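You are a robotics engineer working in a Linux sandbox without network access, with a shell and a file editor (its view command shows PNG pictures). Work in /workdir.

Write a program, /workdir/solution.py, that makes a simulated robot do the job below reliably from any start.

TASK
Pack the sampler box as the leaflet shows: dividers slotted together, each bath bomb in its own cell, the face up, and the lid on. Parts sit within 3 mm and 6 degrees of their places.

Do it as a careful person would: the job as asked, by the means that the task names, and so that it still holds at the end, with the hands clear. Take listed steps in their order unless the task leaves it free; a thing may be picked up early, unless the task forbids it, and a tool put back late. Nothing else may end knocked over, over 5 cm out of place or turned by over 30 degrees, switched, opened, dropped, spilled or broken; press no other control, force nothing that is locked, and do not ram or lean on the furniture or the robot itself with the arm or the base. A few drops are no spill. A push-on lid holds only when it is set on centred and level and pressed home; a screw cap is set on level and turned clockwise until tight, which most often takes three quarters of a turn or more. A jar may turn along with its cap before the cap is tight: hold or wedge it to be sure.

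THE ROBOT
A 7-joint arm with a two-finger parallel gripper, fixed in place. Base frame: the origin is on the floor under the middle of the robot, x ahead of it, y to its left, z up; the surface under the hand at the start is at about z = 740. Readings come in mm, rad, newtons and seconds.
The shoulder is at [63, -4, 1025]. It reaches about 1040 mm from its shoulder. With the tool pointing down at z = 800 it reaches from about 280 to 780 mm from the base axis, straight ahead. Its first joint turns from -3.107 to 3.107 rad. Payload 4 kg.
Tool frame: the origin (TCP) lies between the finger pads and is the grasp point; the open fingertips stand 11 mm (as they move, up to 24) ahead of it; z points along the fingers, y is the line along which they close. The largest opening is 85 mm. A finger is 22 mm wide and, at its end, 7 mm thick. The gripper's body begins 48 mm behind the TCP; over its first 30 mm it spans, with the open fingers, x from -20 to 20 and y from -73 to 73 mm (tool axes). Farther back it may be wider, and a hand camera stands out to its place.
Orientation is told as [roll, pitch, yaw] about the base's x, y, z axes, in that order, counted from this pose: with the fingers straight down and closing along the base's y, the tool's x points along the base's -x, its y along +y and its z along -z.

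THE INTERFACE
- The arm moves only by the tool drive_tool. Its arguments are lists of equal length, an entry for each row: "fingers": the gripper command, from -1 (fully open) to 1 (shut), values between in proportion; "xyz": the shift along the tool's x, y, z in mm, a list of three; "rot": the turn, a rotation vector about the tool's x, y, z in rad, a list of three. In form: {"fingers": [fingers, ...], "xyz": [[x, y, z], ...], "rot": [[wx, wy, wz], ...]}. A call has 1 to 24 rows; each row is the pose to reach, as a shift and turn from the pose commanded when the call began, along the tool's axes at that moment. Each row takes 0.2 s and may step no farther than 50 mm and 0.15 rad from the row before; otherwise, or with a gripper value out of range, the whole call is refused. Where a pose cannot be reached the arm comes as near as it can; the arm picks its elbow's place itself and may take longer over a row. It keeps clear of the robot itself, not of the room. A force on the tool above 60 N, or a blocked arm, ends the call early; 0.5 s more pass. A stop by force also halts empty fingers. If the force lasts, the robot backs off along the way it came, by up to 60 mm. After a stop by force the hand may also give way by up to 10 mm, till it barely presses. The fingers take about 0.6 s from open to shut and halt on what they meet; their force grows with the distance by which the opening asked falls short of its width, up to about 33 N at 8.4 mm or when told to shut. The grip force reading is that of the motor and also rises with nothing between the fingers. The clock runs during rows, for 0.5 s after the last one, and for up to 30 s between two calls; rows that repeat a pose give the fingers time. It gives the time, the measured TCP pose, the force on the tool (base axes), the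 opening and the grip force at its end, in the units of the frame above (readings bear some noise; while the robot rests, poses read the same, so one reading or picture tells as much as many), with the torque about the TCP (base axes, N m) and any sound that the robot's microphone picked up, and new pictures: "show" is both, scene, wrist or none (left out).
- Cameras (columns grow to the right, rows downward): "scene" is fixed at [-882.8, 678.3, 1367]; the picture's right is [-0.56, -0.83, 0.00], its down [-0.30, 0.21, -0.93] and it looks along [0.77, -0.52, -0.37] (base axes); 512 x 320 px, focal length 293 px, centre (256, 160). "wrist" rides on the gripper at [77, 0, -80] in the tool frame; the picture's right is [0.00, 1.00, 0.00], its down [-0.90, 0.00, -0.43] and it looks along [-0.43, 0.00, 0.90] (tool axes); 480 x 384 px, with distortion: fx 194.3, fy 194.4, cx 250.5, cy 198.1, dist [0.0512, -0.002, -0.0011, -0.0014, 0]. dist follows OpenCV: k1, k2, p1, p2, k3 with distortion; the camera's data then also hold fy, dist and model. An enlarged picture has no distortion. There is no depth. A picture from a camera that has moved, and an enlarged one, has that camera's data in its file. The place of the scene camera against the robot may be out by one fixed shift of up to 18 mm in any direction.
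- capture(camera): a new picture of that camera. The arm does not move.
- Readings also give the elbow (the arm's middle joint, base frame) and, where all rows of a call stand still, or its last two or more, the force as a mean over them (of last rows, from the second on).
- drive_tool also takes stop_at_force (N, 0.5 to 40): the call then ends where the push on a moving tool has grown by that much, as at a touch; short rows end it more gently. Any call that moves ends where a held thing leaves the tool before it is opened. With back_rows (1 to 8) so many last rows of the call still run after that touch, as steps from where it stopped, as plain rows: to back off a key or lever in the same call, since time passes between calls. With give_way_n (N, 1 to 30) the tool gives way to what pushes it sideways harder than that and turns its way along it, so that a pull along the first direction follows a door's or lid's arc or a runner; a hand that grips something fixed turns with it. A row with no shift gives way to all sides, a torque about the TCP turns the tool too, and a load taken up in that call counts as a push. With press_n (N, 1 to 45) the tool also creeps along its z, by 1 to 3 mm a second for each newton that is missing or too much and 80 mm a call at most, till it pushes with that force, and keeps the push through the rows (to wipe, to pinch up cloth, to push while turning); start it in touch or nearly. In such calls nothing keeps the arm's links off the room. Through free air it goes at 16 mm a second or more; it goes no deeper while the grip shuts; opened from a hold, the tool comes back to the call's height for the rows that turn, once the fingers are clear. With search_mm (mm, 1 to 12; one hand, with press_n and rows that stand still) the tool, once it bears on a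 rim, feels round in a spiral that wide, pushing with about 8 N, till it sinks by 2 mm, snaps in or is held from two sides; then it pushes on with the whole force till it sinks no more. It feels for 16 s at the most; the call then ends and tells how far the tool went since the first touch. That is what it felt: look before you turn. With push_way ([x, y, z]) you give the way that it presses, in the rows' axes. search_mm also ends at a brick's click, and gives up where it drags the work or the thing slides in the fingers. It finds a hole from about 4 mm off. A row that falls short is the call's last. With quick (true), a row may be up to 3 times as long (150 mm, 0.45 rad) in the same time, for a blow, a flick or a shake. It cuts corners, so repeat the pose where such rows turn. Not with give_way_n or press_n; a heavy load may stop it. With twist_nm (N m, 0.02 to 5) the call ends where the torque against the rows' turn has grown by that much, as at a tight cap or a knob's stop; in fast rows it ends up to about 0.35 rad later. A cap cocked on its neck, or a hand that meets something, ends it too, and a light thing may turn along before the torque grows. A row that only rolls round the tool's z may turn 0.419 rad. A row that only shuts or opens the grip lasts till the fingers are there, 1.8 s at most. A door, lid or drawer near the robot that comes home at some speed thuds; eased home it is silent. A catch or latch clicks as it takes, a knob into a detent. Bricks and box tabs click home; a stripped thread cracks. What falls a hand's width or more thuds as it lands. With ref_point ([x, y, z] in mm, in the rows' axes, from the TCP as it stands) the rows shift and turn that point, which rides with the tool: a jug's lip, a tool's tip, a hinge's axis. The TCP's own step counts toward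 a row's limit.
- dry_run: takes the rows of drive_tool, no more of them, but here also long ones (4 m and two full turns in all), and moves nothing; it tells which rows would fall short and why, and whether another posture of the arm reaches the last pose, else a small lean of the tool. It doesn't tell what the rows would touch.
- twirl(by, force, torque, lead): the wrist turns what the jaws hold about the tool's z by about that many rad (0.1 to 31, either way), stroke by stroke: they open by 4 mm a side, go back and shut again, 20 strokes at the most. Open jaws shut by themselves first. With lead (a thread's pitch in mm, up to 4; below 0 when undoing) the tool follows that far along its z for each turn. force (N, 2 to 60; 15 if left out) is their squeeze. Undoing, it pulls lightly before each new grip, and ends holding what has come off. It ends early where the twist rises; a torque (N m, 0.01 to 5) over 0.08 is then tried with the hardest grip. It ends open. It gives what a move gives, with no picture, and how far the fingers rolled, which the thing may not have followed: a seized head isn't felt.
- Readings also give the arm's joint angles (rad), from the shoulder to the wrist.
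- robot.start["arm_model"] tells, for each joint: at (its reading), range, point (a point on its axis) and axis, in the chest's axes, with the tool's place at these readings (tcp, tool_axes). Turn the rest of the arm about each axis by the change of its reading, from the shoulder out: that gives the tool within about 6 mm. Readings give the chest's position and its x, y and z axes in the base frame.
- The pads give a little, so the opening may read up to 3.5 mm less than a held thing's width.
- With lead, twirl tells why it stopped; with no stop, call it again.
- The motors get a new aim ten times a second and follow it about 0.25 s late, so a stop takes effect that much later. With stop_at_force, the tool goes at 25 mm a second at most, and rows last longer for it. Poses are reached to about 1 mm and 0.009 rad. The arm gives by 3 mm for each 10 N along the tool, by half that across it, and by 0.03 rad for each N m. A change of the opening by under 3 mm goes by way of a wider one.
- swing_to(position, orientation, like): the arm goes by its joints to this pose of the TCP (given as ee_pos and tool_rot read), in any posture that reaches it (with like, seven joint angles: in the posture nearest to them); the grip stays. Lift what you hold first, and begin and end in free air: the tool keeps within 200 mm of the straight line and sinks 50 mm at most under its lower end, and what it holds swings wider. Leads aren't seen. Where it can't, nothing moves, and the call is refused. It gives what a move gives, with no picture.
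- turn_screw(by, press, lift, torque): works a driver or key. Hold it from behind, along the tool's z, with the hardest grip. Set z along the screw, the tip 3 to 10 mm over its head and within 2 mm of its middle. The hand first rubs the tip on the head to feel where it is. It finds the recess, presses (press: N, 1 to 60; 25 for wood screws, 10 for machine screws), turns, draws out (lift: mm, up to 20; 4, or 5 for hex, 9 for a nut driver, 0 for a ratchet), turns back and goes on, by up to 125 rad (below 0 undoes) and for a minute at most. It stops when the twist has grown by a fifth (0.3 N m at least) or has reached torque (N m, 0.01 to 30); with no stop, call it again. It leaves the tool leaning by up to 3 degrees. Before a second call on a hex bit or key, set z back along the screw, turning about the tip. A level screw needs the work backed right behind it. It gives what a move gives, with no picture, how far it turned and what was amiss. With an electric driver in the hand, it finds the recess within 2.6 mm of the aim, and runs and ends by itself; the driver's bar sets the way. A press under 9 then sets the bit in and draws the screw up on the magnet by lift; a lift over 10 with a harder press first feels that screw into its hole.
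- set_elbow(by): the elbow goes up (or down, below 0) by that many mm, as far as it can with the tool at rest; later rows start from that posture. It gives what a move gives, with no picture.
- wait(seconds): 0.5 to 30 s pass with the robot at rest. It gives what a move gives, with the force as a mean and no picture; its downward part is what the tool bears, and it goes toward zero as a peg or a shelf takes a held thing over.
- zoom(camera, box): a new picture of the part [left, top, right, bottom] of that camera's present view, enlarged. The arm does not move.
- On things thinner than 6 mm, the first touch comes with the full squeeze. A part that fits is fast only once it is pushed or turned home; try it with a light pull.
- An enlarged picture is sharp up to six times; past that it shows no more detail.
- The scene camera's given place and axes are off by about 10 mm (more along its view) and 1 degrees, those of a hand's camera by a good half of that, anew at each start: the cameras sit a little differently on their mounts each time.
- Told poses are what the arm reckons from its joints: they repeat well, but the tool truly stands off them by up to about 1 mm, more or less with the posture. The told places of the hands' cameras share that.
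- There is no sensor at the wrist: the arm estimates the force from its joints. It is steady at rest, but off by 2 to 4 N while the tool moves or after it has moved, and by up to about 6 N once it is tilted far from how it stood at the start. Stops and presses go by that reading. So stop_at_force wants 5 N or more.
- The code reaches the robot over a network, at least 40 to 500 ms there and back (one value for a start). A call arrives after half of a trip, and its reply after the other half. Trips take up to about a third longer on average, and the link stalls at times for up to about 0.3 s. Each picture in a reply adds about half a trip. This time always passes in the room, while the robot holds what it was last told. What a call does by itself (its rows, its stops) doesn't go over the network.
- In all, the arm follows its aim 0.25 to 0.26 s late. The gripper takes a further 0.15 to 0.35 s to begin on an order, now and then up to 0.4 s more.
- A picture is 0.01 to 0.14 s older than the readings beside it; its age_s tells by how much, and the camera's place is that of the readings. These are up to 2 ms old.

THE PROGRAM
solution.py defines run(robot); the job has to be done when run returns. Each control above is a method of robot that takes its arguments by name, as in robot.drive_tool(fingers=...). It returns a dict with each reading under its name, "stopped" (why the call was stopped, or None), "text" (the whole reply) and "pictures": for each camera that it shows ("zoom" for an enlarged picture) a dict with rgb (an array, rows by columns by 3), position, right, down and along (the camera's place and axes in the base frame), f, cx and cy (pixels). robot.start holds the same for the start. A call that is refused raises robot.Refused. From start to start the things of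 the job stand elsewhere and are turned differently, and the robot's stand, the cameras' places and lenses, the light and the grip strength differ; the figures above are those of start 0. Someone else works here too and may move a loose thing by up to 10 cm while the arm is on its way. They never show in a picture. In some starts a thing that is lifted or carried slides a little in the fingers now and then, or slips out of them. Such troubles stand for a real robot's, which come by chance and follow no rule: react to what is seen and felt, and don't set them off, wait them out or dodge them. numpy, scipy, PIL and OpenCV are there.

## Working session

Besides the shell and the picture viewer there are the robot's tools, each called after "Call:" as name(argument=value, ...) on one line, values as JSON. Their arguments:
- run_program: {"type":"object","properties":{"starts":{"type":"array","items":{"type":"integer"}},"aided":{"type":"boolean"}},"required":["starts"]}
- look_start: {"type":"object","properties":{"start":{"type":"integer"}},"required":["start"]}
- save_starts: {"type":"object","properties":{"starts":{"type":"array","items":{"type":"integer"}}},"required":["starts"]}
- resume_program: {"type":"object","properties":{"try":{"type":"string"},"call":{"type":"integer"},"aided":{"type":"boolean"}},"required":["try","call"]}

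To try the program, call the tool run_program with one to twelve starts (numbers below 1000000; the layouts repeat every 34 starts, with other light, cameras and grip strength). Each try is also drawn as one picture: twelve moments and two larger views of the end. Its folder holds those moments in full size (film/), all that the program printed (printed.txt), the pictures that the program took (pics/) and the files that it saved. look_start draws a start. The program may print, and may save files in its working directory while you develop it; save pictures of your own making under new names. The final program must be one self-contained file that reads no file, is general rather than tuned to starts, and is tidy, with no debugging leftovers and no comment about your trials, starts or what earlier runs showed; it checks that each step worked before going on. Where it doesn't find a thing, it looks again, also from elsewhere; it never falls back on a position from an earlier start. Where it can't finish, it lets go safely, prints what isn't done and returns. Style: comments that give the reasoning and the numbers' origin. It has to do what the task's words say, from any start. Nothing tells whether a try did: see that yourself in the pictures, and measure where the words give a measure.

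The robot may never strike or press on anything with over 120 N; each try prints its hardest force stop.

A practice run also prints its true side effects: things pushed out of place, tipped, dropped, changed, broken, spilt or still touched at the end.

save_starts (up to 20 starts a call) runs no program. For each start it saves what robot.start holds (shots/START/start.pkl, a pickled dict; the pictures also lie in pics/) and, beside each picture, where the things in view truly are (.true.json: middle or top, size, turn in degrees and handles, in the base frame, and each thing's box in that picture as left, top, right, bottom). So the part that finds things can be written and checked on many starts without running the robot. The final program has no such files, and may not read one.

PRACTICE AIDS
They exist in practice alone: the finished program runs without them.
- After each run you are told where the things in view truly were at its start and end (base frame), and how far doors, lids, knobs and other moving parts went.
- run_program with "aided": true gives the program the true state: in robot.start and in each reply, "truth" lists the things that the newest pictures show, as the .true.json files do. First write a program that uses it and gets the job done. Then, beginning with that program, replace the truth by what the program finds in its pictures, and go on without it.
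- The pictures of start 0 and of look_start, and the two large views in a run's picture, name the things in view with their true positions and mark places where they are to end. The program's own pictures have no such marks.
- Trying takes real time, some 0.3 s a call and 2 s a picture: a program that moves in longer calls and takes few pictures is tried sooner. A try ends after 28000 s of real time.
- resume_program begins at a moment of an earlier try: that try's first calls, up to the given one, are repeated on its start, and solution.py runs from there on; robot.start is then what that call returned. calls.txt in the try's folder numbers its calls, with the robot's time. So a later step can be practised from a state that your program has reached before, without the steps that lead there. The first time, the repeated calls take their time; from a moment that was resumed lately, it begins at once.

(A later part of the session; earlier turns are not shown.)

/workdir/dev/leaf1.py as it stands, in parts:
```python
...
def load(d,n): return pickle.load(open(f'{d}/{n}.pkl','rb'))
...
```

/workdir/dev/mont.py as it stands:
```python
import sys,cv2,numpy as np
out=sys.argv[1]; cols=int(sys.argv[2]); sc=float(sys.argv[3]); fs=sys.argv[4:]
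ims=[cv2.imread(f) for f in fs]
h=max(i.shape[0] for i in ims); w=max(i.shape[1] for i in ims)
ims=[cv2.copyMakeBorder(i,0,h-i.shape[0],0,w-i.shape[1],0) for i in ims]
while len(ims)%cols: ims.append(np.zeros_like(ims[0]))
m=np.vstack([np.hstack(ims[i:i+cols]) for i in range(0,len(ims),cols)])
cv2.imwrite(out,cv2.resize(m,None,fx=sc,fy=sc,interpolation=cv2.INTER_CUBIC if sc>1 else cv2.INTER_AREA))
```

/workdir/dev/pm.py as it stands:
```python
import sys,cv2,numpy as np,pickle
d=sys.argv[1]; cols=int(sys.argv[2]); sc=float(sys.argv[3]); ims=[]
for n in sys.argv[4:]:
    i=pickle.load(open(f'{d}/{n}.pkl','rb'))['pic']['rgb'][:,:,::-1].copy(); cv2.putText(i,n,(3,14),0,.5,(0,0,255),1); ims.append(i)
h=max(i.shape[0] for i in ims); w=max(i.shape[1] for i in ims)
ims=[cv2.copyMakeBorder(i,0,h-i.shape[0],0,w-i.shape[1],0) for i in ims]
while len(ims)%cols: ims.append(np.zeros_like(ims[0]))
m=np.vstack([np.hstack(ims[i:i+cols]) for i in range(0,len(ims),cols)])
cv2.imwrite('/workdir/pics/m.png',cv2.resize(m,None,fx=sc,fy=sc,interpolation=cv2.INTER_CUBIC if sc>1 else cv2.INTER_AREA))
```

View /workdir/pics/m.png

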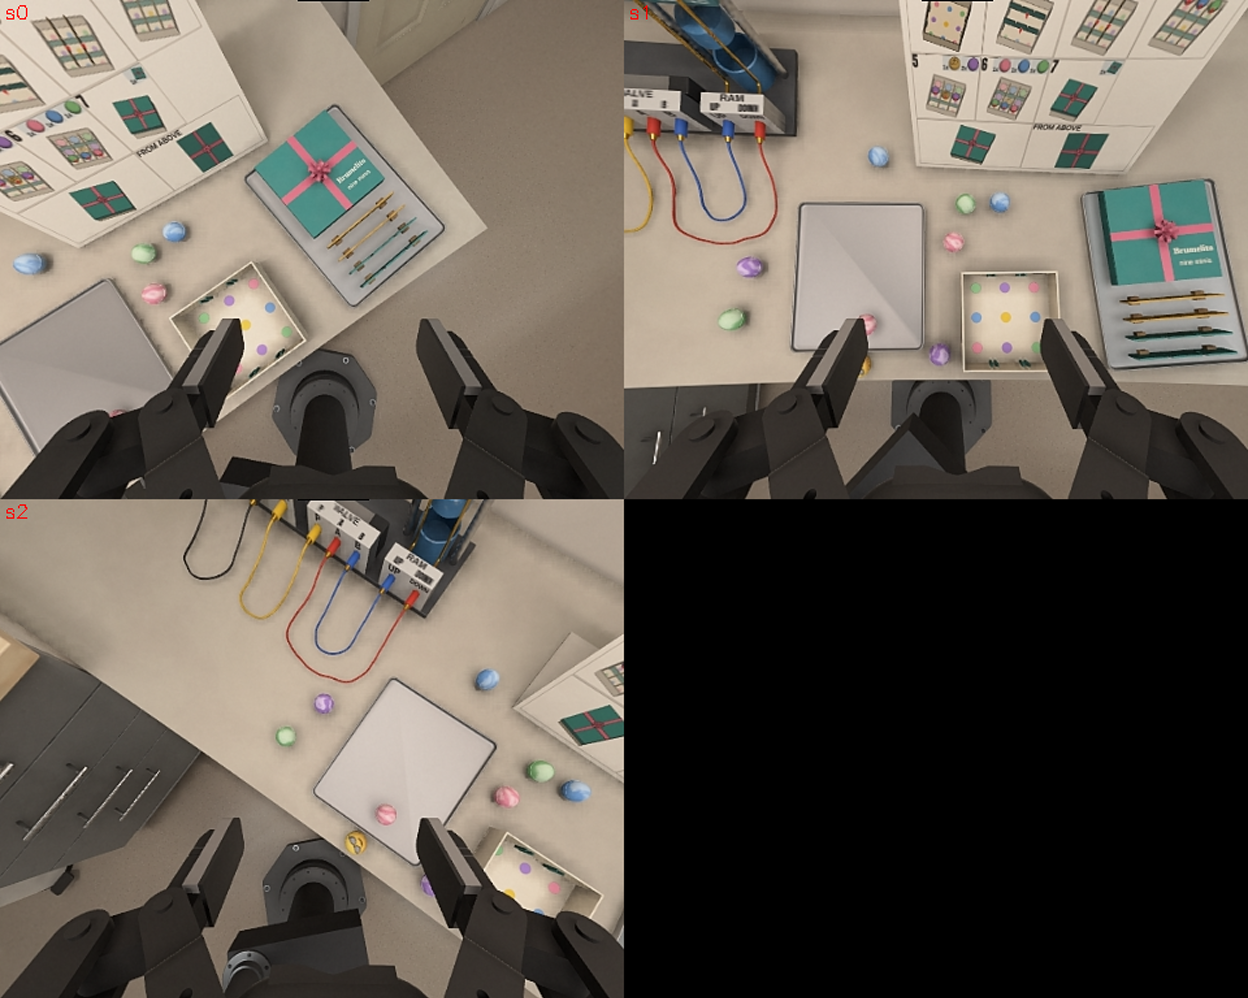

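```bash
cd /workdir; python3 -c "
import json,numpy as np
for s in range(34):
    T={}
    for c in ('scene','wrist'):
        for t in json.load(open(f'shots/{s}/pics/000_{c}.true.json'))['things']:
            T[(t['name'],tuple(t['centre']))]=t
    if s==0:
        for t in T.values(): print(t)
    def f(n): return [(int(t['centre'][0]),int(t['centre'][1]),int(t['yaw'])) for t in T.values() if t['name']==n]
    print(s,'box',f('sampler box'),'lid',f('sampler lid'),'face',f('mini face bath bomb'),'nb',len(f('mini bath bomb')),'nd',len(f('card divider')))
"; ls runs/009_start5 runs/009_start5/film | head -100
```

```text
{'name': 'sampler box', 'centre': [495.0, 247.0, 763.0], 'size': [174.0, 174.0, 46.0], 'yaw': -1.0, 'tilt': 0, 'foot_top_z': [740.0, 786.0], 'box': [192, 194, 300, 286]}
{'name': 'card divider', 'centre': [584.0, -64.0, 758.0], 'size': [166.0, 3.0, 28.0], 'yaw': -46.0, 'tilt': 0, 'foot_top_z': [744.0, 772.0], 'box': [66, 250, 121, 305]}
{'name': 'card divider', 'centre': [608.0, -41.0, 758.0], 'size': [166.0, 3.0, 28.0], 'yaw': -46.0, 'tilt': 0, 'foot_top_z': [744.0, 772.0], 'box': [82, 259, 136, 312]}
{'name': 'card divider', 'centre': [632.0, -18.0, 758.0], 'size': [166.0, 3.0, 28.0], 'yaw': -46.0, 'tilt': 0, 'foot_top_z': [744.0, 772.0], 'box': [97, 279, 136, 319]}
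{'name': 'card divider', 'centre': [655.0, 5.0, 758.0], 'size': [166.0, 3.0, 28.0], 'yaw': -46.0, 'tilt': 0, 'foot_top_z': [744.0, 772.0]}
{'name': 'mini bath bomb', 'centre': [107.0, 500.0, 758.0], 'size': [40.0, 40.0, 36.0], 'yaw': -79.0, 'tilt': 0, 'foot_top_z': [740.0, 776.0]}
{'name': 'mini bath bomb', 'centre': [237.0, 346.0, 762.0], 'size': [40.0, 40.0, 36.0], 'yaw': -17.0, 'tilt': 0, 'foot_top_z': [744.0, 780.0], 'box': [302, 64, 334, 101]}
{'name': 'mini bath bomb', 'centre': [359.0, 479.0, 762.0], 'size': [40.0, 40.0, 36.0], 'yaw': 35.0, 'tilt': 0, 'foot_top_z': [744.0, 780.0], 'box': [376, 158, 407, 184]}
{'name': 'mini bath bomb', 'centre': [368.0, 124.0, 758.0], 'size': [40.0, 40.0, 36.0], 'yaw': 49.0, 'tilt': 0, 'foot_top_z': [740.0, 776.0], 'box': [157, 165, 183, 189]}
{'name': 'mini face bath bomb', 'centre': [378.0, 657.0, 751.0], 'size': [42.0, 42.0, 21.0], 'yaw': -132.0, 'tilt': 0, 'foot_top_z': [740.0, 761.0], 'box': [476, 165, 502, 191]}
{'name': 'mini bath bomb', 'centre': [122.0, 312.0, 758.0], 'size': [40.0, 40.0, 36.0], 'yaw': -73.0, 'tilt': 0, 'foot_top_z': [740.0, 776.0]}
{'name': 'mini bath bomb', 'centre': [322.0, 175.0, 758.0], 'size': [40.0, 40.0, 36.0], 'yaw': -37.0, 'tilt': 0, 'foot_top_z': [740.0, 776.0], 'box': [184, 134, 211, 161]}
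{'name': 'mini bath bomb', 'centre': [279.0, 287.0, 762.0], 'size': [40.0, 40.0, 36.0], 'yaw': -164.0, 'tilt': 0, 'foot_top_z': [744.0, 780.0], 'box': [258, 102, 286, 133]}
{'name': 'mini bath bomb', 'centre': [148.0, 409.0, 762.0], 'size': [40.0, 40.0, 36.0], 'yaw': 75.0, 'tilt': 0, 'foot_top_z': [744.0, 780.0], 'box': [369, -4, 403, 11]}
{'name': 'sampler lid', 'centre': [744.0, 90.0, 765.0], 'size': [182.0, 182.0, 43.0], 'yaw': -46.0, 'tilt': 0, 'foot_top_z': [744.0, 787.0], 'box': [154, 283, 235, 362]}
{'name': 'bath bomb pan', 'centre': [296.0, 416.0, 745.0], 'size': [250.0, 290.0, 11.0], 'yaw': -45.0, 'tilt': 0, 'foot_top_z': [740.0, 751.0], 'box': [233, -10, 492, 233]}
0 box [(495, 247, -1)] lid [(744, 90, -46)] face [(378, 657, -132)] nb 8 nd 4
1 box [(548, 206, 112)] lid [(820, 91, -45)] face [(438, 515, -17)] nb 8 nd 4
2 box [(588, 300, 140)] lid [(778, 117, -47)] face [(264, 525, -104)] nb 6 nd 4
3 box [(442, 326, -70)] lid [(669, 156, -50)] face [(255, 624, 57)] nb 8 nd 4
4 box [(665, 374, -121)] lid [(847, 194, -42)] face [(487, 571, -161)] nb 8 nd 4
5 box [(438, 228, 46)] lid [(755, 140, -40)] face [(179, 365, -13)] nb 8 nd 4
6 box [(562, 211, -48)] lid [(805, 96, -44)] face [(580, 404, 139)] nb 7 nd 4
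7 box [(609, 346, -170)] lid [(817, 157, -46)] face [(345, 358, 71)] nb 8 nd 4
8 box [(532, 376, -37)] lid [(754, 215, -47)] face [(351, 642, -131)] nb 8 nd 4
9 box [(478, 304, 45)] lid [(806, 185, -59)] face [(420, 520, -124)] nb 5 nd 4
10 box [(651, 360, 70)] lid [(853, 187, -45)] face [(416, 736, -37)] nb 8 nd 1
11 box [(575, 413, 58)] lid [(820, 233, -45)] face [(219, 678, 63)] nb 8 nd 4
12 box [(540, 403, 75)] lid [(774, 197, -46)] face [(410, 769, -102)] nb 8 nd 4
13 box [(618, 279, -45)] lid [(881, 93, -43)] face [(443, 402, 140)] nb 8 nd 4
14 box [(541, 342, 127)] lid [(793, 186, -44)] face [(296, 598, 121)] nb 8 nd 4
15 box [(548, 265, 45)] lid [(826, 74, -42)] face [(494, 622, 22)] nb 8 nd 4
16 box [(676, 311, -40)] lid [(890, 162, -45)] face [(228, 510, 148)] nb 8 nd 4
17 box [(598, 407, -52)] lid [(839, 270, -47)] face [(368, 407, -55)] nb 8 nd 4
18 box [(426, 230, -6)] lid [(704, 127, -47)] face [(289, 578, 170)] nb 8 nd 4
19 box [(410, 259, -50)] lid [(764, 172, -42)] face [] nb 8 nd 4
20 box [(680, 275, -138)] lid [(903, 70, -45)] face [(514, 226, -58)] nb 7 nd 4
21 box [(623, 267, -130)] lid [(823, 77, -45)] face [(406, 640, -69)] nb 8 nd 4
22 box [(520, 307, 101)] lid [(749, 162, -45)] face [(79, 504, -144)] nb 8 nd 2
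23 box [(544, 262, -137)] lid [(735, 94, -49)] face [(207, 381, -151)] nb 8 nd 4
24 box [(600, 216, -59)] lid [(835, 69, -46)] face [(366, 555, 33)] nb 8 nd 1
25 box [(634, 336, 126)] lid [(813, 163, -44)] face [(435, 462, -40)] nb 8 nd 4
26 box [(680, 272, -23)] lid [(890, 91, -45)] face [(364, 436, 151)] nb 8 nd 4
27 box [(643, 242, 134)] lid [(835, 64, -46)] face [(166, 473, -159)] nb 7 nd 4
28 box [(517, 267, 114)] lid [(784, 127, -45)] face [(450, 614, 27)] nb 8 nd 4
29 box [(604, 309, 121)] lid [(820, 162, -45)] face [(142, 512, -144)] nb 7 nd 4
30 box [(647, 289, -134)] lid [(864, 109, -44)] face [(474, 403, -83)] nb 8 nd 4
31 box [(605, 202, 31)] lid [(816, 15, -44)] face [(412, 435, 47)] nb 7 nd 4
32 box [(620, 310, -40)] lid [(841, 131, -45)] face [(216, 559, -152)] nb 8 nd 4
33 box [(649, 308, 131)] lid [(890, 162, -45)] face [(339, 611, -151)] nb 8 nd 4
runs/009_start5:
bh0.pkl
bh1.pkl
bh2.pkl
bi0.pkl
bi1.pkl
bi2.pkl
bp0.pkl
bp1.pkl
bp2.pkl
calls.txt
da0.pkl
da1.pkl
da2.pkl
da3.pkl
dh0.pkl
dh1.pkl
dh2.pkl
dh3.pkl
dhz0.pkl
dhz2.pkl
di0.pkl
di1.pkl
di2.pkl
di3.pkl
fg0.pkl
fg20.pkl
fg42.pkl
fg60.pkl
fg85.pkl
film
film.png
la.pkl
le.pkl
lg.pkl
lh.pkl
lp.pkl
pics
printed.txt
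solution.py

runs/009_start5/film:
00_0s.png
01_21s.png
02_32s.png
03_49s.png
04_66s.png
05_83s.png
06_95s.png
07_113s.png
08_136s.png
09_163s.png
10_184s.png
11_215s.png
```

```bash
cd /workdir; python3 dev/pm.py runs/009_start5 3 1.05 dh0 da0 di0 da2 di2 di3 bp0 bh0 bi0; cp pics/m.png pics/m1.png; python3 dev/pm.py runs/009_start5 3 1.05 lp lg lh la le fg0;  cp pics/m.png pics/m2.png; cat runs/009_start5/solution.py | tail -75
```

```text
            s.last=s.r.drive_tool(fingers=[s.f]*len(fr),xyz=[(d*t).tolist() for t in fr],rot=[(w*t).tolist() for t in fr],**kw)
            s.p=s.p+s.R@(d*fr[-1]); s.R=s.R@rv(w*fr[-1])
            if s.last['stopped']:
                print('STOP',s.last['stopped'],s.last['ee_pos'],s.last['force']); s.sync(); return s.last
            if m==n: break
        if s.verbose: s.rep('go')
        if np.linalg.norm(s.p-s.last['ee_pos'])>4 or np.linalg.norm(lg(rmat(s.last['tool_rot'])@s.R.T))>.03:
            print('SHORT',{k:v for k,v in s.last.items() if k not in('text','truth','pictures')}); s.sync()
        return s.last
    def save(s,r,pic,name):
        pickle.dump(dict(pic=pic,last={k:v for k,v in r.items() if k!='pictures'}),open(name+'.pkl','wb'))
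    def shot(s,name,cam='wrist'):
        r=s.r.capture(camera=cam); s.save(r,r['pictures'][cam],name); s.pic=r['pictures'][cam]; return r
    def zoom(s,box,name,cam='wrist'):
        r=s.r.zoom(camera=cam,box=box); s.save(r,r['pictures']['zoom'],name); return r
    def campose(s,target,R,dist):
        return np.array(target)-R@np.array([-.429,0,.903])*dist-R@np.array([77,0,-80.])
def truth(r,name):
    return [t for t in r['truth'] if t['name']==name]

def proj(pic,P):
    P=np.array(P)-pic['position']; x=P@pic['right']/(P@pic['along']); y=P@pic['down']/(P@pic['along'])
    if 'dist' in pic:
        r2=x*x+y*y; k=1+pic['dist'][0]*r2; x*=k; y*=k
    return pic['cx']+pic['f']*x,pic['cy']+pic['f']*y
def view(a,name,T,yaw,tilt,dist,half,up=80):
    "camera looks toward azimuth yaw, tilt from vertical (negative: camera on the far side)"
    R=ori(np.radians(yaw),np.radians(tilt-25.4),np.radians(yaw))
    p=a.campose(T,R,dist)
    if a.p[2]<900: a.go(a.p+[0,0,up])
    if not a.swing(p+[0,0,up],R): return
    a.go(p,R,hold=2)
    a.zoom([int(250-half*1.25),int(198-half),int(250+half*1.25),int(198+half)],name)
def brief(r): return {k:v for k,v in r.items() if k not in('text','truth','pictures','chest axes','chest position','elbow','joint angles','tool_rot',"joints allow a turn about the tool's z of",'clock','torque')}
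def G(g): return 1-g/42.5
def run(robot):
    a=A(robot)
    a.go([a.p[0],a.p[1],1100])
    a.swing([330,500,900],ori(np.radians(230)))
    for g in [85,60,42,20,0]:
        a.go([330,500,780],f=G(g),hold=4)
        a.shot(f'fg{g}')
        r=a.go([330,500,745],stop_at_force=5,step=3); print(g,brief(r))
        r=robot.wait(seconds=.5); print('   ',r['ee_pos'],r.get('mean force'))
    a.go([330,500,900],f=G(16))
    off=np.array([.45,1.1,1.3])
    D=[[614,-31],[635,-6],[656,19],[677,45]]
    ya=np.radians(46); u=np.array([np.cos(ya),np.sin(ya),0]); v=np.array([-u[1],u[0],0]); B=np.array([438,228,0.])
    for i,d in enumerate(D):
        R=ori(np.radians(140)); p=np.r_[d,781]+off
        a.swing(p+[0,0,100],R); a.go(p+[0,0,35],f=G(16)); a.go(p,step=10,stop_at_force=10)
        r=a.go(f=1,hold=4); print('grip',brief(r))
        r=a.go(p+[0,0,70],step=15); print('lift',brief(r))
        a.shot(f'dh{i}')
        if i in(0,2): a.zoom([150,0,350,160],f'dhz{i}')
        t=B+(v if i<2 else u)*28.3*(1 if i%2 else -1)+off+[0,0,780]
        R=ori(np.radians(226 if i<2 else 136))
        a.go(t+[0,0,70],R,hold=2); a.go(t+[0,0,50],hold=2); r=a.shot(f'da{i}')
        r=a.go(t-[0,0,3],step=4,stop_at_force=8); print('in',t,brief(r))
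        r=a.go(f=G(16),hold=4); a.go(a.p+[0,0,90]); r=a.shot(f'di{i}'); print([(t['centre'],t['yaw'],t['tilt']) for t in r['truth'] if t['name'] in('card divider','sampler box')])
    for i,(b,cell,h) in enumerate([([301,272,758],(-1,0),45),([470,404,758],(1,1),47),([179,365,745],(0,0),31)]):
        p=np.array(b)+off+[0,0,18]; R=ori(np.radians(226))
        a.swing(p+[0,0,100],R); a.go(p+[0,0,40],f=G(56),hold=2); a.shot(f'bp{i}'); a.go(p,step=10,stop_at_force=10)
        r=a.go(f=G(32),hold=5); print('grip',brief(r))
        r=a.go(p+[0,0,70],step=15); print('lift',brief(r)); a.shot(f'bh{i}')
        t=B+(u*cell[0]+v*cell[1])*56.7+off+[0,0,743+h+18]
        a.go(t+[0,0,30],hold=1); r=a.go(t,step=5,stop_at_force=8); print('at',t,brief(r))
        r=a.go(f=G(48),hold=4); print('rel',brief(r)); a.go(a.p+[0,0,90]); r=a.shot(f'bi{i}'); print([(t['centre'],t.get('yaw'),t['tilt']) for t in r['truth'] if 'bomb' in t['name'] and np.linalg.norm(np.array(t['centre'])-B-[0,0,760])<100])
    p=np.array([755,140,766+3+21.])+off; R=ori(np.radians(230))
    a.swing(p+[0,0,80],R); a.go(p+[0,0,40],f=G(60),hold=2); a.shot('lp'); a.go(p,step=10,stop_at_force=10)
    r=a.go(f=1,hold=5); print('grip',brief(r)); a.shot('lg')
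    r=a.go(p+[0,0,70],step=10); print('lift',brief(r)); a.shot('lh')
    t=B+off+[0,0,786+3+3+21]; a.go(t+[0,0,45],ori(np.radians(226)),step=25,hold=2); a.shot('la')
    r=a.go(t-[0,0,10],step=4,stop_at_force=10); print('on',t,brief(r))
    r=a.go(f=G(60),hold=4); a.go(a.p+[0,0,120]); r=a.shot('le'); print([t for t in r['truth'] if t['name'] in('sampler lid','sampler box')])
```

View /workdir/pics/m1.png

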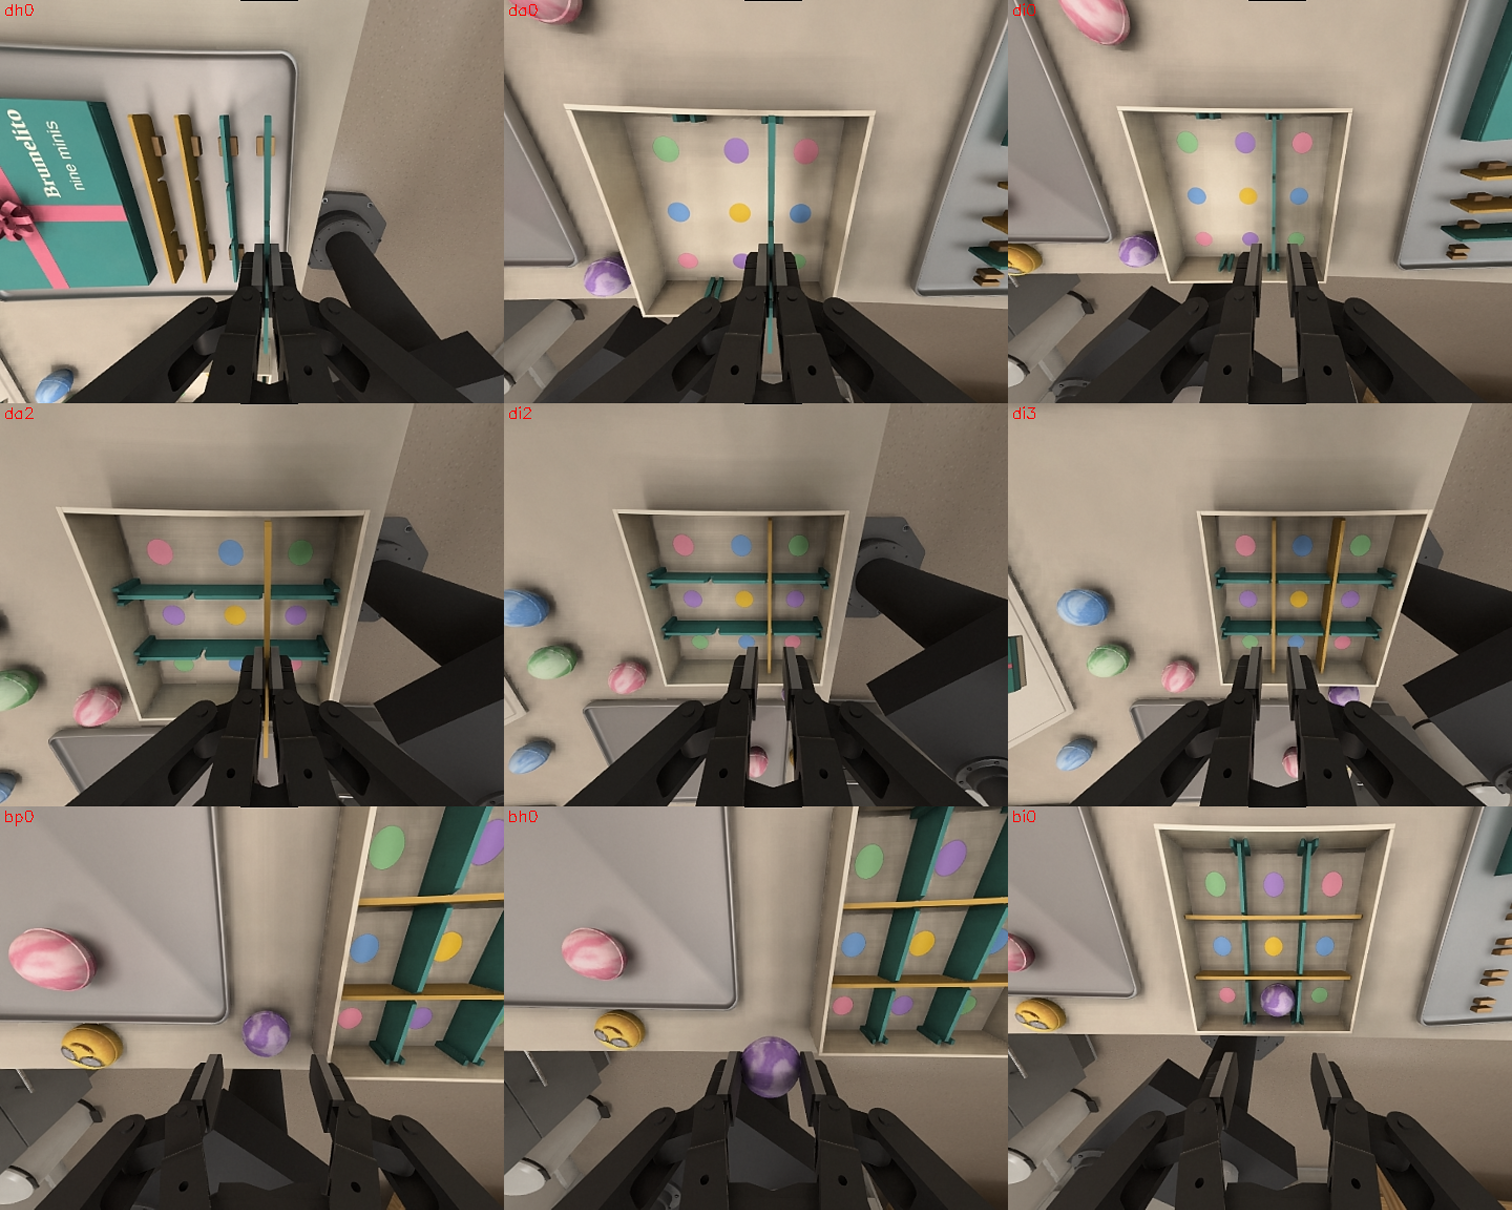

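View /workdir/pics/m2.png

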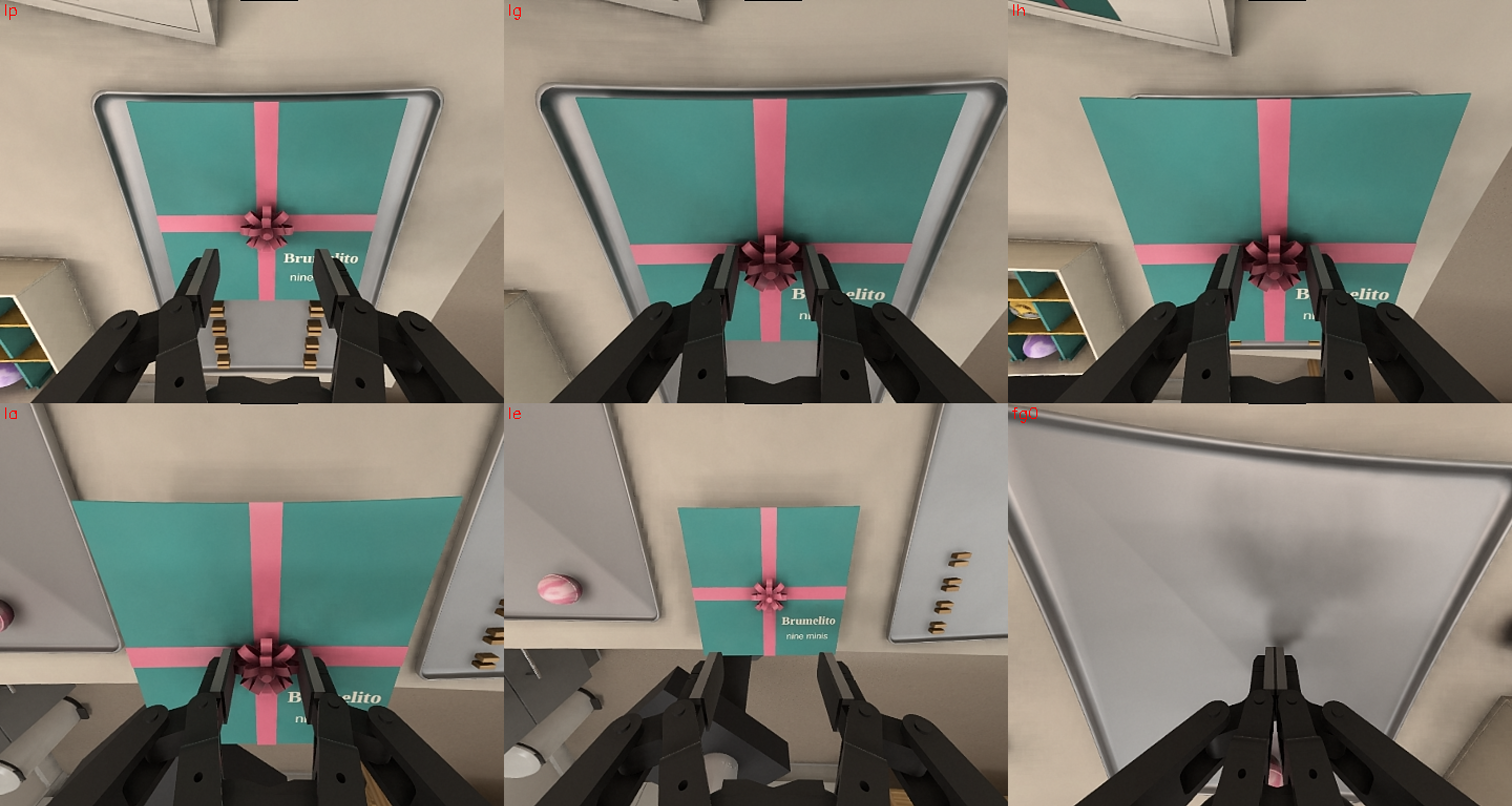

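```bash
cd /workdir; ls runs/005_start0 runs/004_start0 runs/002_start1 runs/005_start0/pics runs/002_start1/pics runs/004_start0/pics; ls pics
```

```text
runs/002_start1:
pics

runs/002_start1/pics:
000_scene.json
000_scene.png
000_wrist.json
000_wrist.png

runs/004_start0:
box.pkl
box2.pkl
box2z.pkl
boxz.pkl
calls.txt
div.pkl
div2.pkl
div2z.pkl
divz.pkl
film
film.png
leaf.pkl
leafz.pkl
lid.pkl
lidz.pkl
pics
printed.txt
solution.py

runs/004_start0/pics:
000_scene.json
000_scene.png
000_wrist.json
000_wrist.png
002_wrist.json
002_wrist.png
003_zoom.json
003_zoom.png
006_wrist.json
006_wrist.png
007_zoom.json
007_zoom.png
009_wrist.json
009_wrist.png
010_zoom.json
010_zoom.png
013_wrist.json
013_wrist.png
014_zoom.json
014_zoom.png
016_wrist.json
016_wrist.png
017_zoom.json
017_zoom.png
019_wrist.json
019_wrist.png
020_zoom.json
020_zoom.png

runs/005_start0:
calls.txt
film
film.png
leaf.pkl
p00.pkl
p01.pkl
p02.pkl
p03.pkl
p10.pkl
p11.pkl
p12.pkl
p21.pkl
p23.pkl
pics
printed.txt
solution.py

runs/005_start0/pics:
000_scene.json
000_scene.png
000_wrist.json
000_wrist.png
003_wrist.json
003_wrist.png
004_zoom.json
004_zoom.png
005_zoom.json
005_zoom.png
006_zoom.json
006_zoom.png
007_zoom.json
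007_zoom.png
009_zoom.json
009_zoom.png
010_zoom.json
010_zoom.png
011_zoom.json
011_zoom.png
012_zoom.json
012_zoom.png
013_zoom.json
013_zoom.png
m.png
m1.png
m2.png
```

```bash
cd /workdir; python3 dev/pm.py runs/005_start0 3 1.0 p00 p01 p02 p03 p10 p11 p12 p21 p23
```

```text
(no output)
```

View /workdir/pics/m.png

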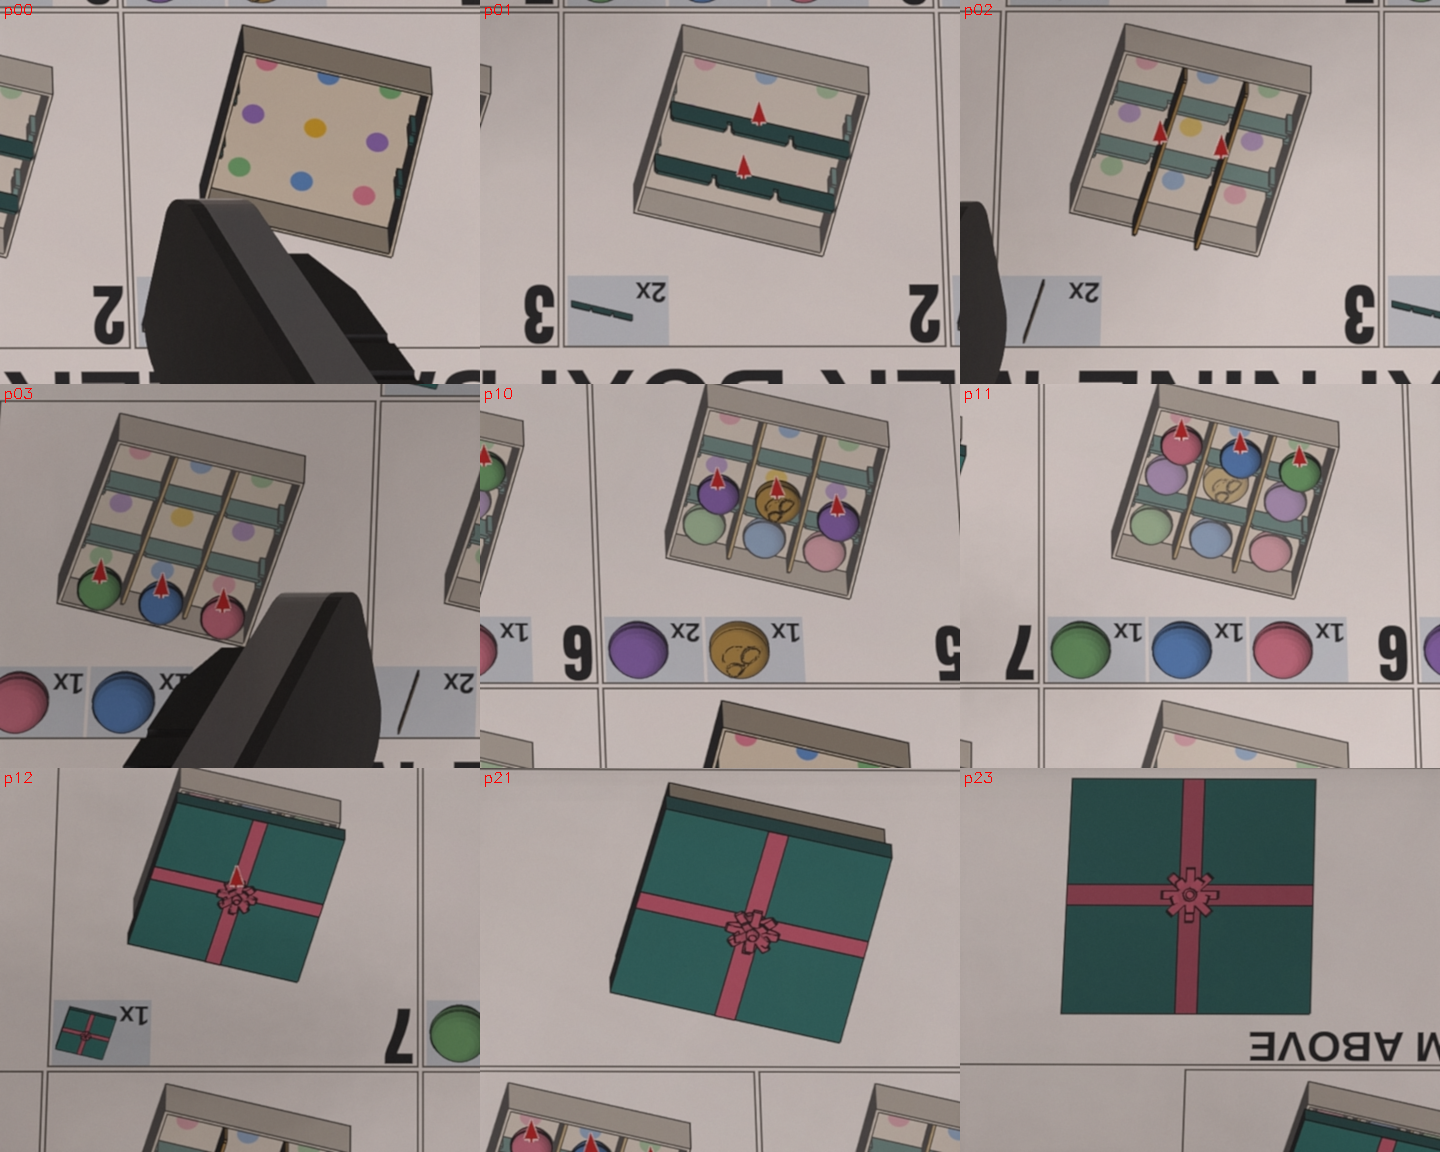

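```bash
cd /workdir; python3 -c "
import json,numpy as np,collections,pickle
names=collections.Counter()
for s in range(34):
    T={}
    for c in ('scene','wrist'):
        for t in json.load(open(f'shots/{s}/pics/000_{c}.true.json'))['things']:
            T[(t['name'],tuple(t['centre']))]=t
    for t in T.values(): names[t['name']]+=1
    st=pickle.load(open(f'shots/{s}/start.pkl','rb'))
    print(s,[t['foot_top_z'][0] for t in T.values() if t['name']=='sampler box'],np.round(st['ee_pos']),st['chest position'],np.round(st['tool_rot'],1),[(t['name'][:14],[int(v) for v in t['centre']],int(t['yaw'])) for t in T.values() if not any(k in t['name'] for k in('bomb','divider','sampler lid','sampler box'))][:3])
print(names)
for r in (9,19):
    T={}
    for k in range(3):
        for t in pickle.load(open(f'runs/006_start{r}/s{k}.pkl','rb'))['last']['truth']: T[(t['name'],tuple(t['centre']))]=t
    print(r,[(t['name'],t['centre'],t['size'],t['yaw']) for t in T.values() if 'divider' not in t['name']])
"; python3 dev/pm.py runs/008_start5 3 1 f0 f1 b0; cp pics/m.png pics/m1.png;  python3 dev/pm.py runs/006_start9 3 1 s0 s1 s2; cp pics/m.png pics/m2.png; python3 dev/pm.py runs/006_start19 3 1 s0 s1 s2; python3 dev/mont.py pics/m.png 1 1 pics/m1.png pics/m2.png pics/m.png
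```

```text
0 [740.0] [345. 257. 990.] [-0.0, 0.0, 1024.7] [0. 0. 0.] []
1 [740.0] [ 442. -130. 1071.] [-0.0, -0.0, 1024.6] [ 0. -0.  0.] []
2 [740.0] [  80.  452. 1067.] [0.1, 0.1, 1024.7] [ 0. -0.  0.] []
3 [740.0] [  91.  450. 1041.] [-0.0, 0.2, 1024.8] [ 0. -0.  0.] []
4 [740.0] [ 245.  392. 1070.] [-0.1, 0.1, 1024.9] [0. 0. 0.] []
5 [740.0] [ 458.  -47. 1067.] [-0.1, -0.1, 1024.8] [-0. -0.  0.] []
6 [740.0] [ 375.  261. 1015.] [0.0, -0.0, 1024.8] [0. 0. 0.] []
7 [740.0] [494. 126. 987.] [0.2, -0.2, 1024.8] [ 0. -0.  0.] []
8 [740.0] [ 88. 451. 999.] [-0.1, -0.0, 1024.7] [-0.  0.  0.] []
9 [740.0] [ 472.  268. 1021.] [-0.2, -0.1, 1024.8] [0. 0. 0.] [('sampler leafle', [712, 527, 873], 44)]
10 [740.0] [205. 412. 986.] [0.1, 0.1, 1024.8] [ 0. -0.  0.] []
11 [740.0] [ 433.  154. 1088.] [0.0, -0.1, 1024.8] [0. 0. 0.] []
12 [740.0] [ 438.  125. 1004.] [-0.1, -0.0, 1024.8] [ 0. -0.  0.] []
13 [740.0] [ 325.  326. 1070.] [0.1, 0.0, 1025.0] [ 0. -0.  0.] []
14 [740.0] [  47.  457. 1002.] [-0.0, -0.1, 1024.7] [0. 0. 0.] []
15 [740.0] [ 313.  337. 1002.] [0.1, -0.1, 1024.7] [0. 0. 0.] []
16 [740.0] [ 465.  214. 1004.] [-0.0, -0.0, 1024.8] [0. 0. 0.] []
17 [740.0] [ 448.  102. 1061.] [0.1, -0.1, 1024.8] [ 0. -0.  0.] []
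18 [740.0] [381. 250. 987.] [-0.1, -0.0, 1025.0] [ 0.  0. -0.] []
19 [740.0] [ 423.  180. 1082.] [-0.0, 0.0, 1024.7] [0. 0. 0.] []Traceback (most recent call last):
  File "<string>", line 11, in <module>
    print(s,[t['foot_top_z'][0] for t in T.values() if t['name']=='sampler box'],np.round(st['ee_pos']),st['chest position'],np.round(st['tool_rot'],1),[(t['name'][:14],[int(v) for v in t['centre']],int(t['yaw'])) for t in T.values() if not any(k in t['name'] for k in('bomb','divider','sampler lid','sampler box'))][:3])
                                                                                                                                                                                                           ~^^^^^^^
KeyError: 'yaw'
```

View /workdir/pics/m.png

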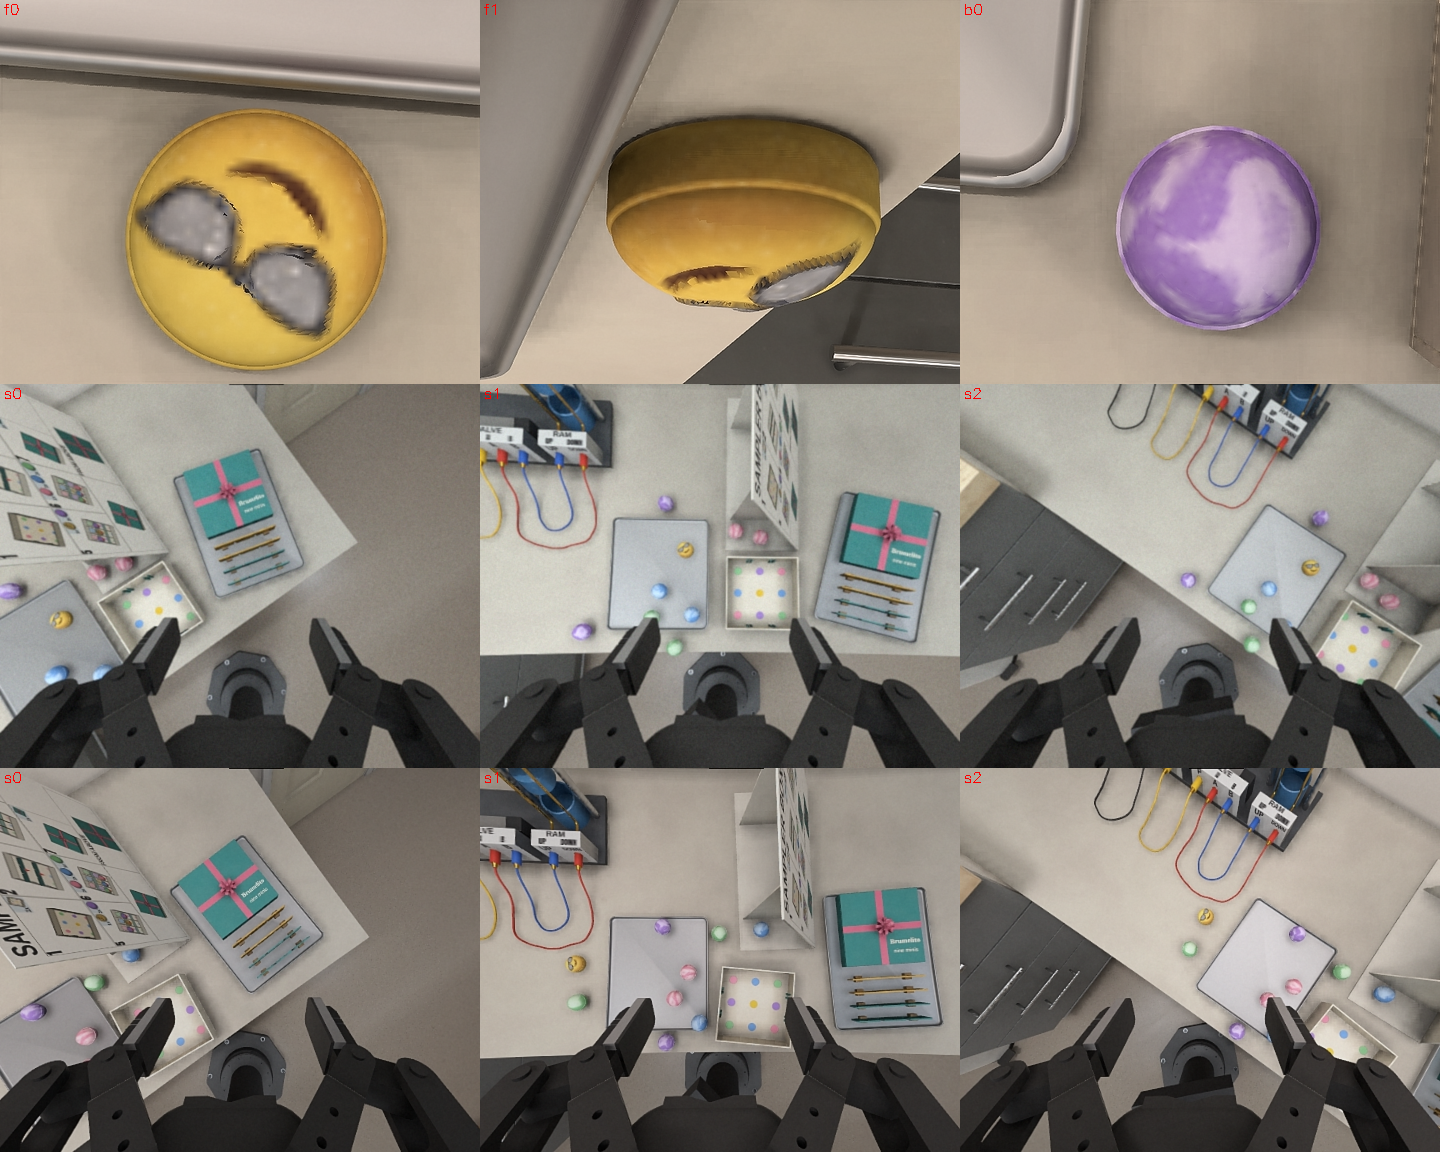

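```bash
cd /workdir; cat > dev/t0.py <<'E'
import json,numpy as np,collections,pickle,cv2
names=collections.Counter(); zs=set()
for s in range(34):
    T={}
    for c in ('scene','wrist'):
        for t in json.load(open(f'shots/{s}/pics/000_{c}.true.json'))['things']:
            T[(t['name'],tuple(t['centre']))]=t
    for t in T.values():
        names[t['name']]+=1
        if t['name']=='sampler box': zs.add(t['foot_top_z'][0])
print(names,zs)
for r in (5,9,17,19):
    T={}
    for k in range(3):
        for t in pickle.load(open(f'runs/006_start{r}/s{k}.pkl','rb'))['last']['truth']: T[(t['name'],tuple(t['centre']))]=t
    print(r,[(t['name'][:12],[int(v) for v in t['centre']],t.get('yaw'))+(tuple(t['size']) if 'bomb' not in t['name'] and 'sampler' not in t['name'] else ()) for t in T.values() if 'divider' not in t['name']])
# pixel convention
for a,b in(('box','boxz'),('lid','lidz'),('div','divz')):
    A=pickle.load(open(f'runs/004_start0/{a}.pkl','rb'))['pic']; B=pickle.load(open(f'runs/004_start0/{b}.pkl','rb'))['pic']
    yy,xx=np.mgrid[:384,:480].astype(np.float32); x=(xx-B['cx'])/B['f']; y=(yy-B['cy'])/B['f']
    d=x[...,None]*B['right']+y[...,None]*B['down']+B['along']; X=d@A['right']/(d@A['along']); Y=d@A['down']/(d@A['along'])
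    uv=cv2.projectPoints(np.stack([X,Y,np.ones_like(X)],-1).reshape(-1,3),np.zeros(3),np.zeros(3),np.array([[A['f'],0,A['cx']],[0,A['fy'],A['cy']],[0,0,1]]),A['dist'])[0].reshape(384,480,2).astype(np.float32)
    W=cv2.remap(A['rgb'],uv[...,0],uv[...,1],cv2.INTER_CUBIC).mean(2).astype(np.float32); Z=cv2.GaussianBlur(B['rgb'].mean(2).astype(np.float32),(0,0),B['f']/A['f']*.6)
    M=np.eye(2,3,dtype=np.float32); cv2.findTransformECC(Z,W,M,cv2.MOTION_AFFINE)
    k=B['f']/A['f']; print(a,k,B['cx'],B['cy'],np.degrees(np.arccos(min(1,A['along']@B['along']))),'shift in zoom px',M@[240,192,1]-[240,192],M[:,:2].round(4).ravel(),'expected if corner convention',-.5*k+.5,{k:v for k,v in B.items() if k!='rgb'}.keys())
E
python3 dev/t0.py
```

```text
Counter({'mini bath bomb': 262, 'card divider': 128, 'sampler box': 34, 'sampler lid': 34, 'mini face bath bomb': 33, 'bath bomb pan': 23, 'divider pan': 8, 'red air hose': 3, 'sampler leaflet': 1, 'blue air hose': 1}) {740.0}
5 [('sampler box', [438, 228, 763], 46.0), ('mini bath bo', [470, 404, 758], 98.0), ('mini bath bo', [486, 631, 758], -14.0), ('mini bath bo', [541, 440, 758], 144.0), ('mini bath bo', [301, 272, 758], 143.0), ('mini face ba', [179, 365, 751], -13.0), ('mini bath bo', [165, 641, 758], 24.0), ('mini bath bo', [80, 590, 758], -113.0), ('mini bath bo', [591, 395, 758], 52.0), ('mini bath bo', [243, 409, 762], 144.0), ('sampler lid', [755, 140, 765], -40.0), ('bath bomb pa', [296, 487, 745], -45.0)]
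9 [('sampler box', [478, 304, 763], 45.0), ('mini bath bo', [580, 405, 761], -161.0), ('mini bath bo', [318, 387, 762], 96.0), ('mini bath bo', [468, 642, 758], 171.0), ('mini face ba', [420, 520, 755], -124.0), ('mini bath bo', [301, 486, 762], -173.0), ('mini bath bo', [546, 462, 761], -146.0), ('sampler lid', [806, 185, 765], -59.0), ('mini bath bo', [243, 451, 762], -133.0), ('mini bath bo', [105, 544, 758], 149.0), ('mini bath bo', [233, 359, 758], -137.0), ('bath bomb pa', [332, 523, 745], -45.0)]
17 [('sampler box', [598, 407, 763], -52.0), ('mini bath bo', [421, 367, 758], -99.0), ('mini bath bo', [325, 492, 762], -98.0), ('mini bath bo', [450, 466, 758], 41.0), ('mini bath bo', [271, 773, 758], -59.0), ('mini face ba', [368, 407, 751], -55.0), ('mini bath bo', [500, 822, 758], 74.0), ('mini bath bo', [549, 242, 758], -34.0), ('mini bath bo', [380, 599, 762], -39.0), ('mini bath bo', [198, 737, 758], 121.0), ('sampler lid', [839, 270, 765], -47.0)]
19 [('sampler box', [410, 259, 763], -50.0), ('mini bath bo', [351, 432, 762], -45.0), ('mini bath bo', [283, 325, 762], 132.0), ('mini bath bo', [113, 570, 758], -55.0), ('mini bath bo', [194, 349, 758], -89.0), ('mini bath bo', [387, 559, 762], -152.0), ('mini bath bo', [475, 448, 758], -118.0), ('mini bath bo', [558, 379, 761], 97.0), ('mini bath bo', [283, 410, 762], 40.0), ('sampler lid', [764, 172, 765], -42.0), ('mini face ba', [168, 649, 751], -66.0), ('bath bomb pa', [296, 487, 745], -45.0)]
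box 2.4204837879567678 240.8 187.2 0.776316178897339 shift in zoom px [-0.40888601 -0.46577599] [1.0007e+00 1.0000e-04 3.0000e-04 1.0013e+00] expected if corner convention -0.7102418939783839 dict_keys(['position', 'right', 'down', 'along', 'f', 'cx', 'cy', 'age_s'])
lid 2.4204837879567678 240.8 187.2 0.5424693165917813 shift in zoom px [-0.51620885 -0.39879907] [ 9.9970e-01  8.0000e-04 -4.0000e-04  1.0003e+00] expected if corner convention -0.7102418939783839 dict_keys(['position', 'right', 'down', 'along', 'f', 'cx', 'cy', 'age_s'])
div 2.4204837879567678 240.8 187.2 0.9727246128844056 shift in zoom px [-0.42231329 -0.13482361] [ 1.0003e+00 -2.0000e-04  0.0000e+00  9.9830e-01] expected if corner convention -0.7102418939783839 dict_keys(['position', 'right', 'down', 'along', 'f', 'cx', 'cy', 'age_s'])
```

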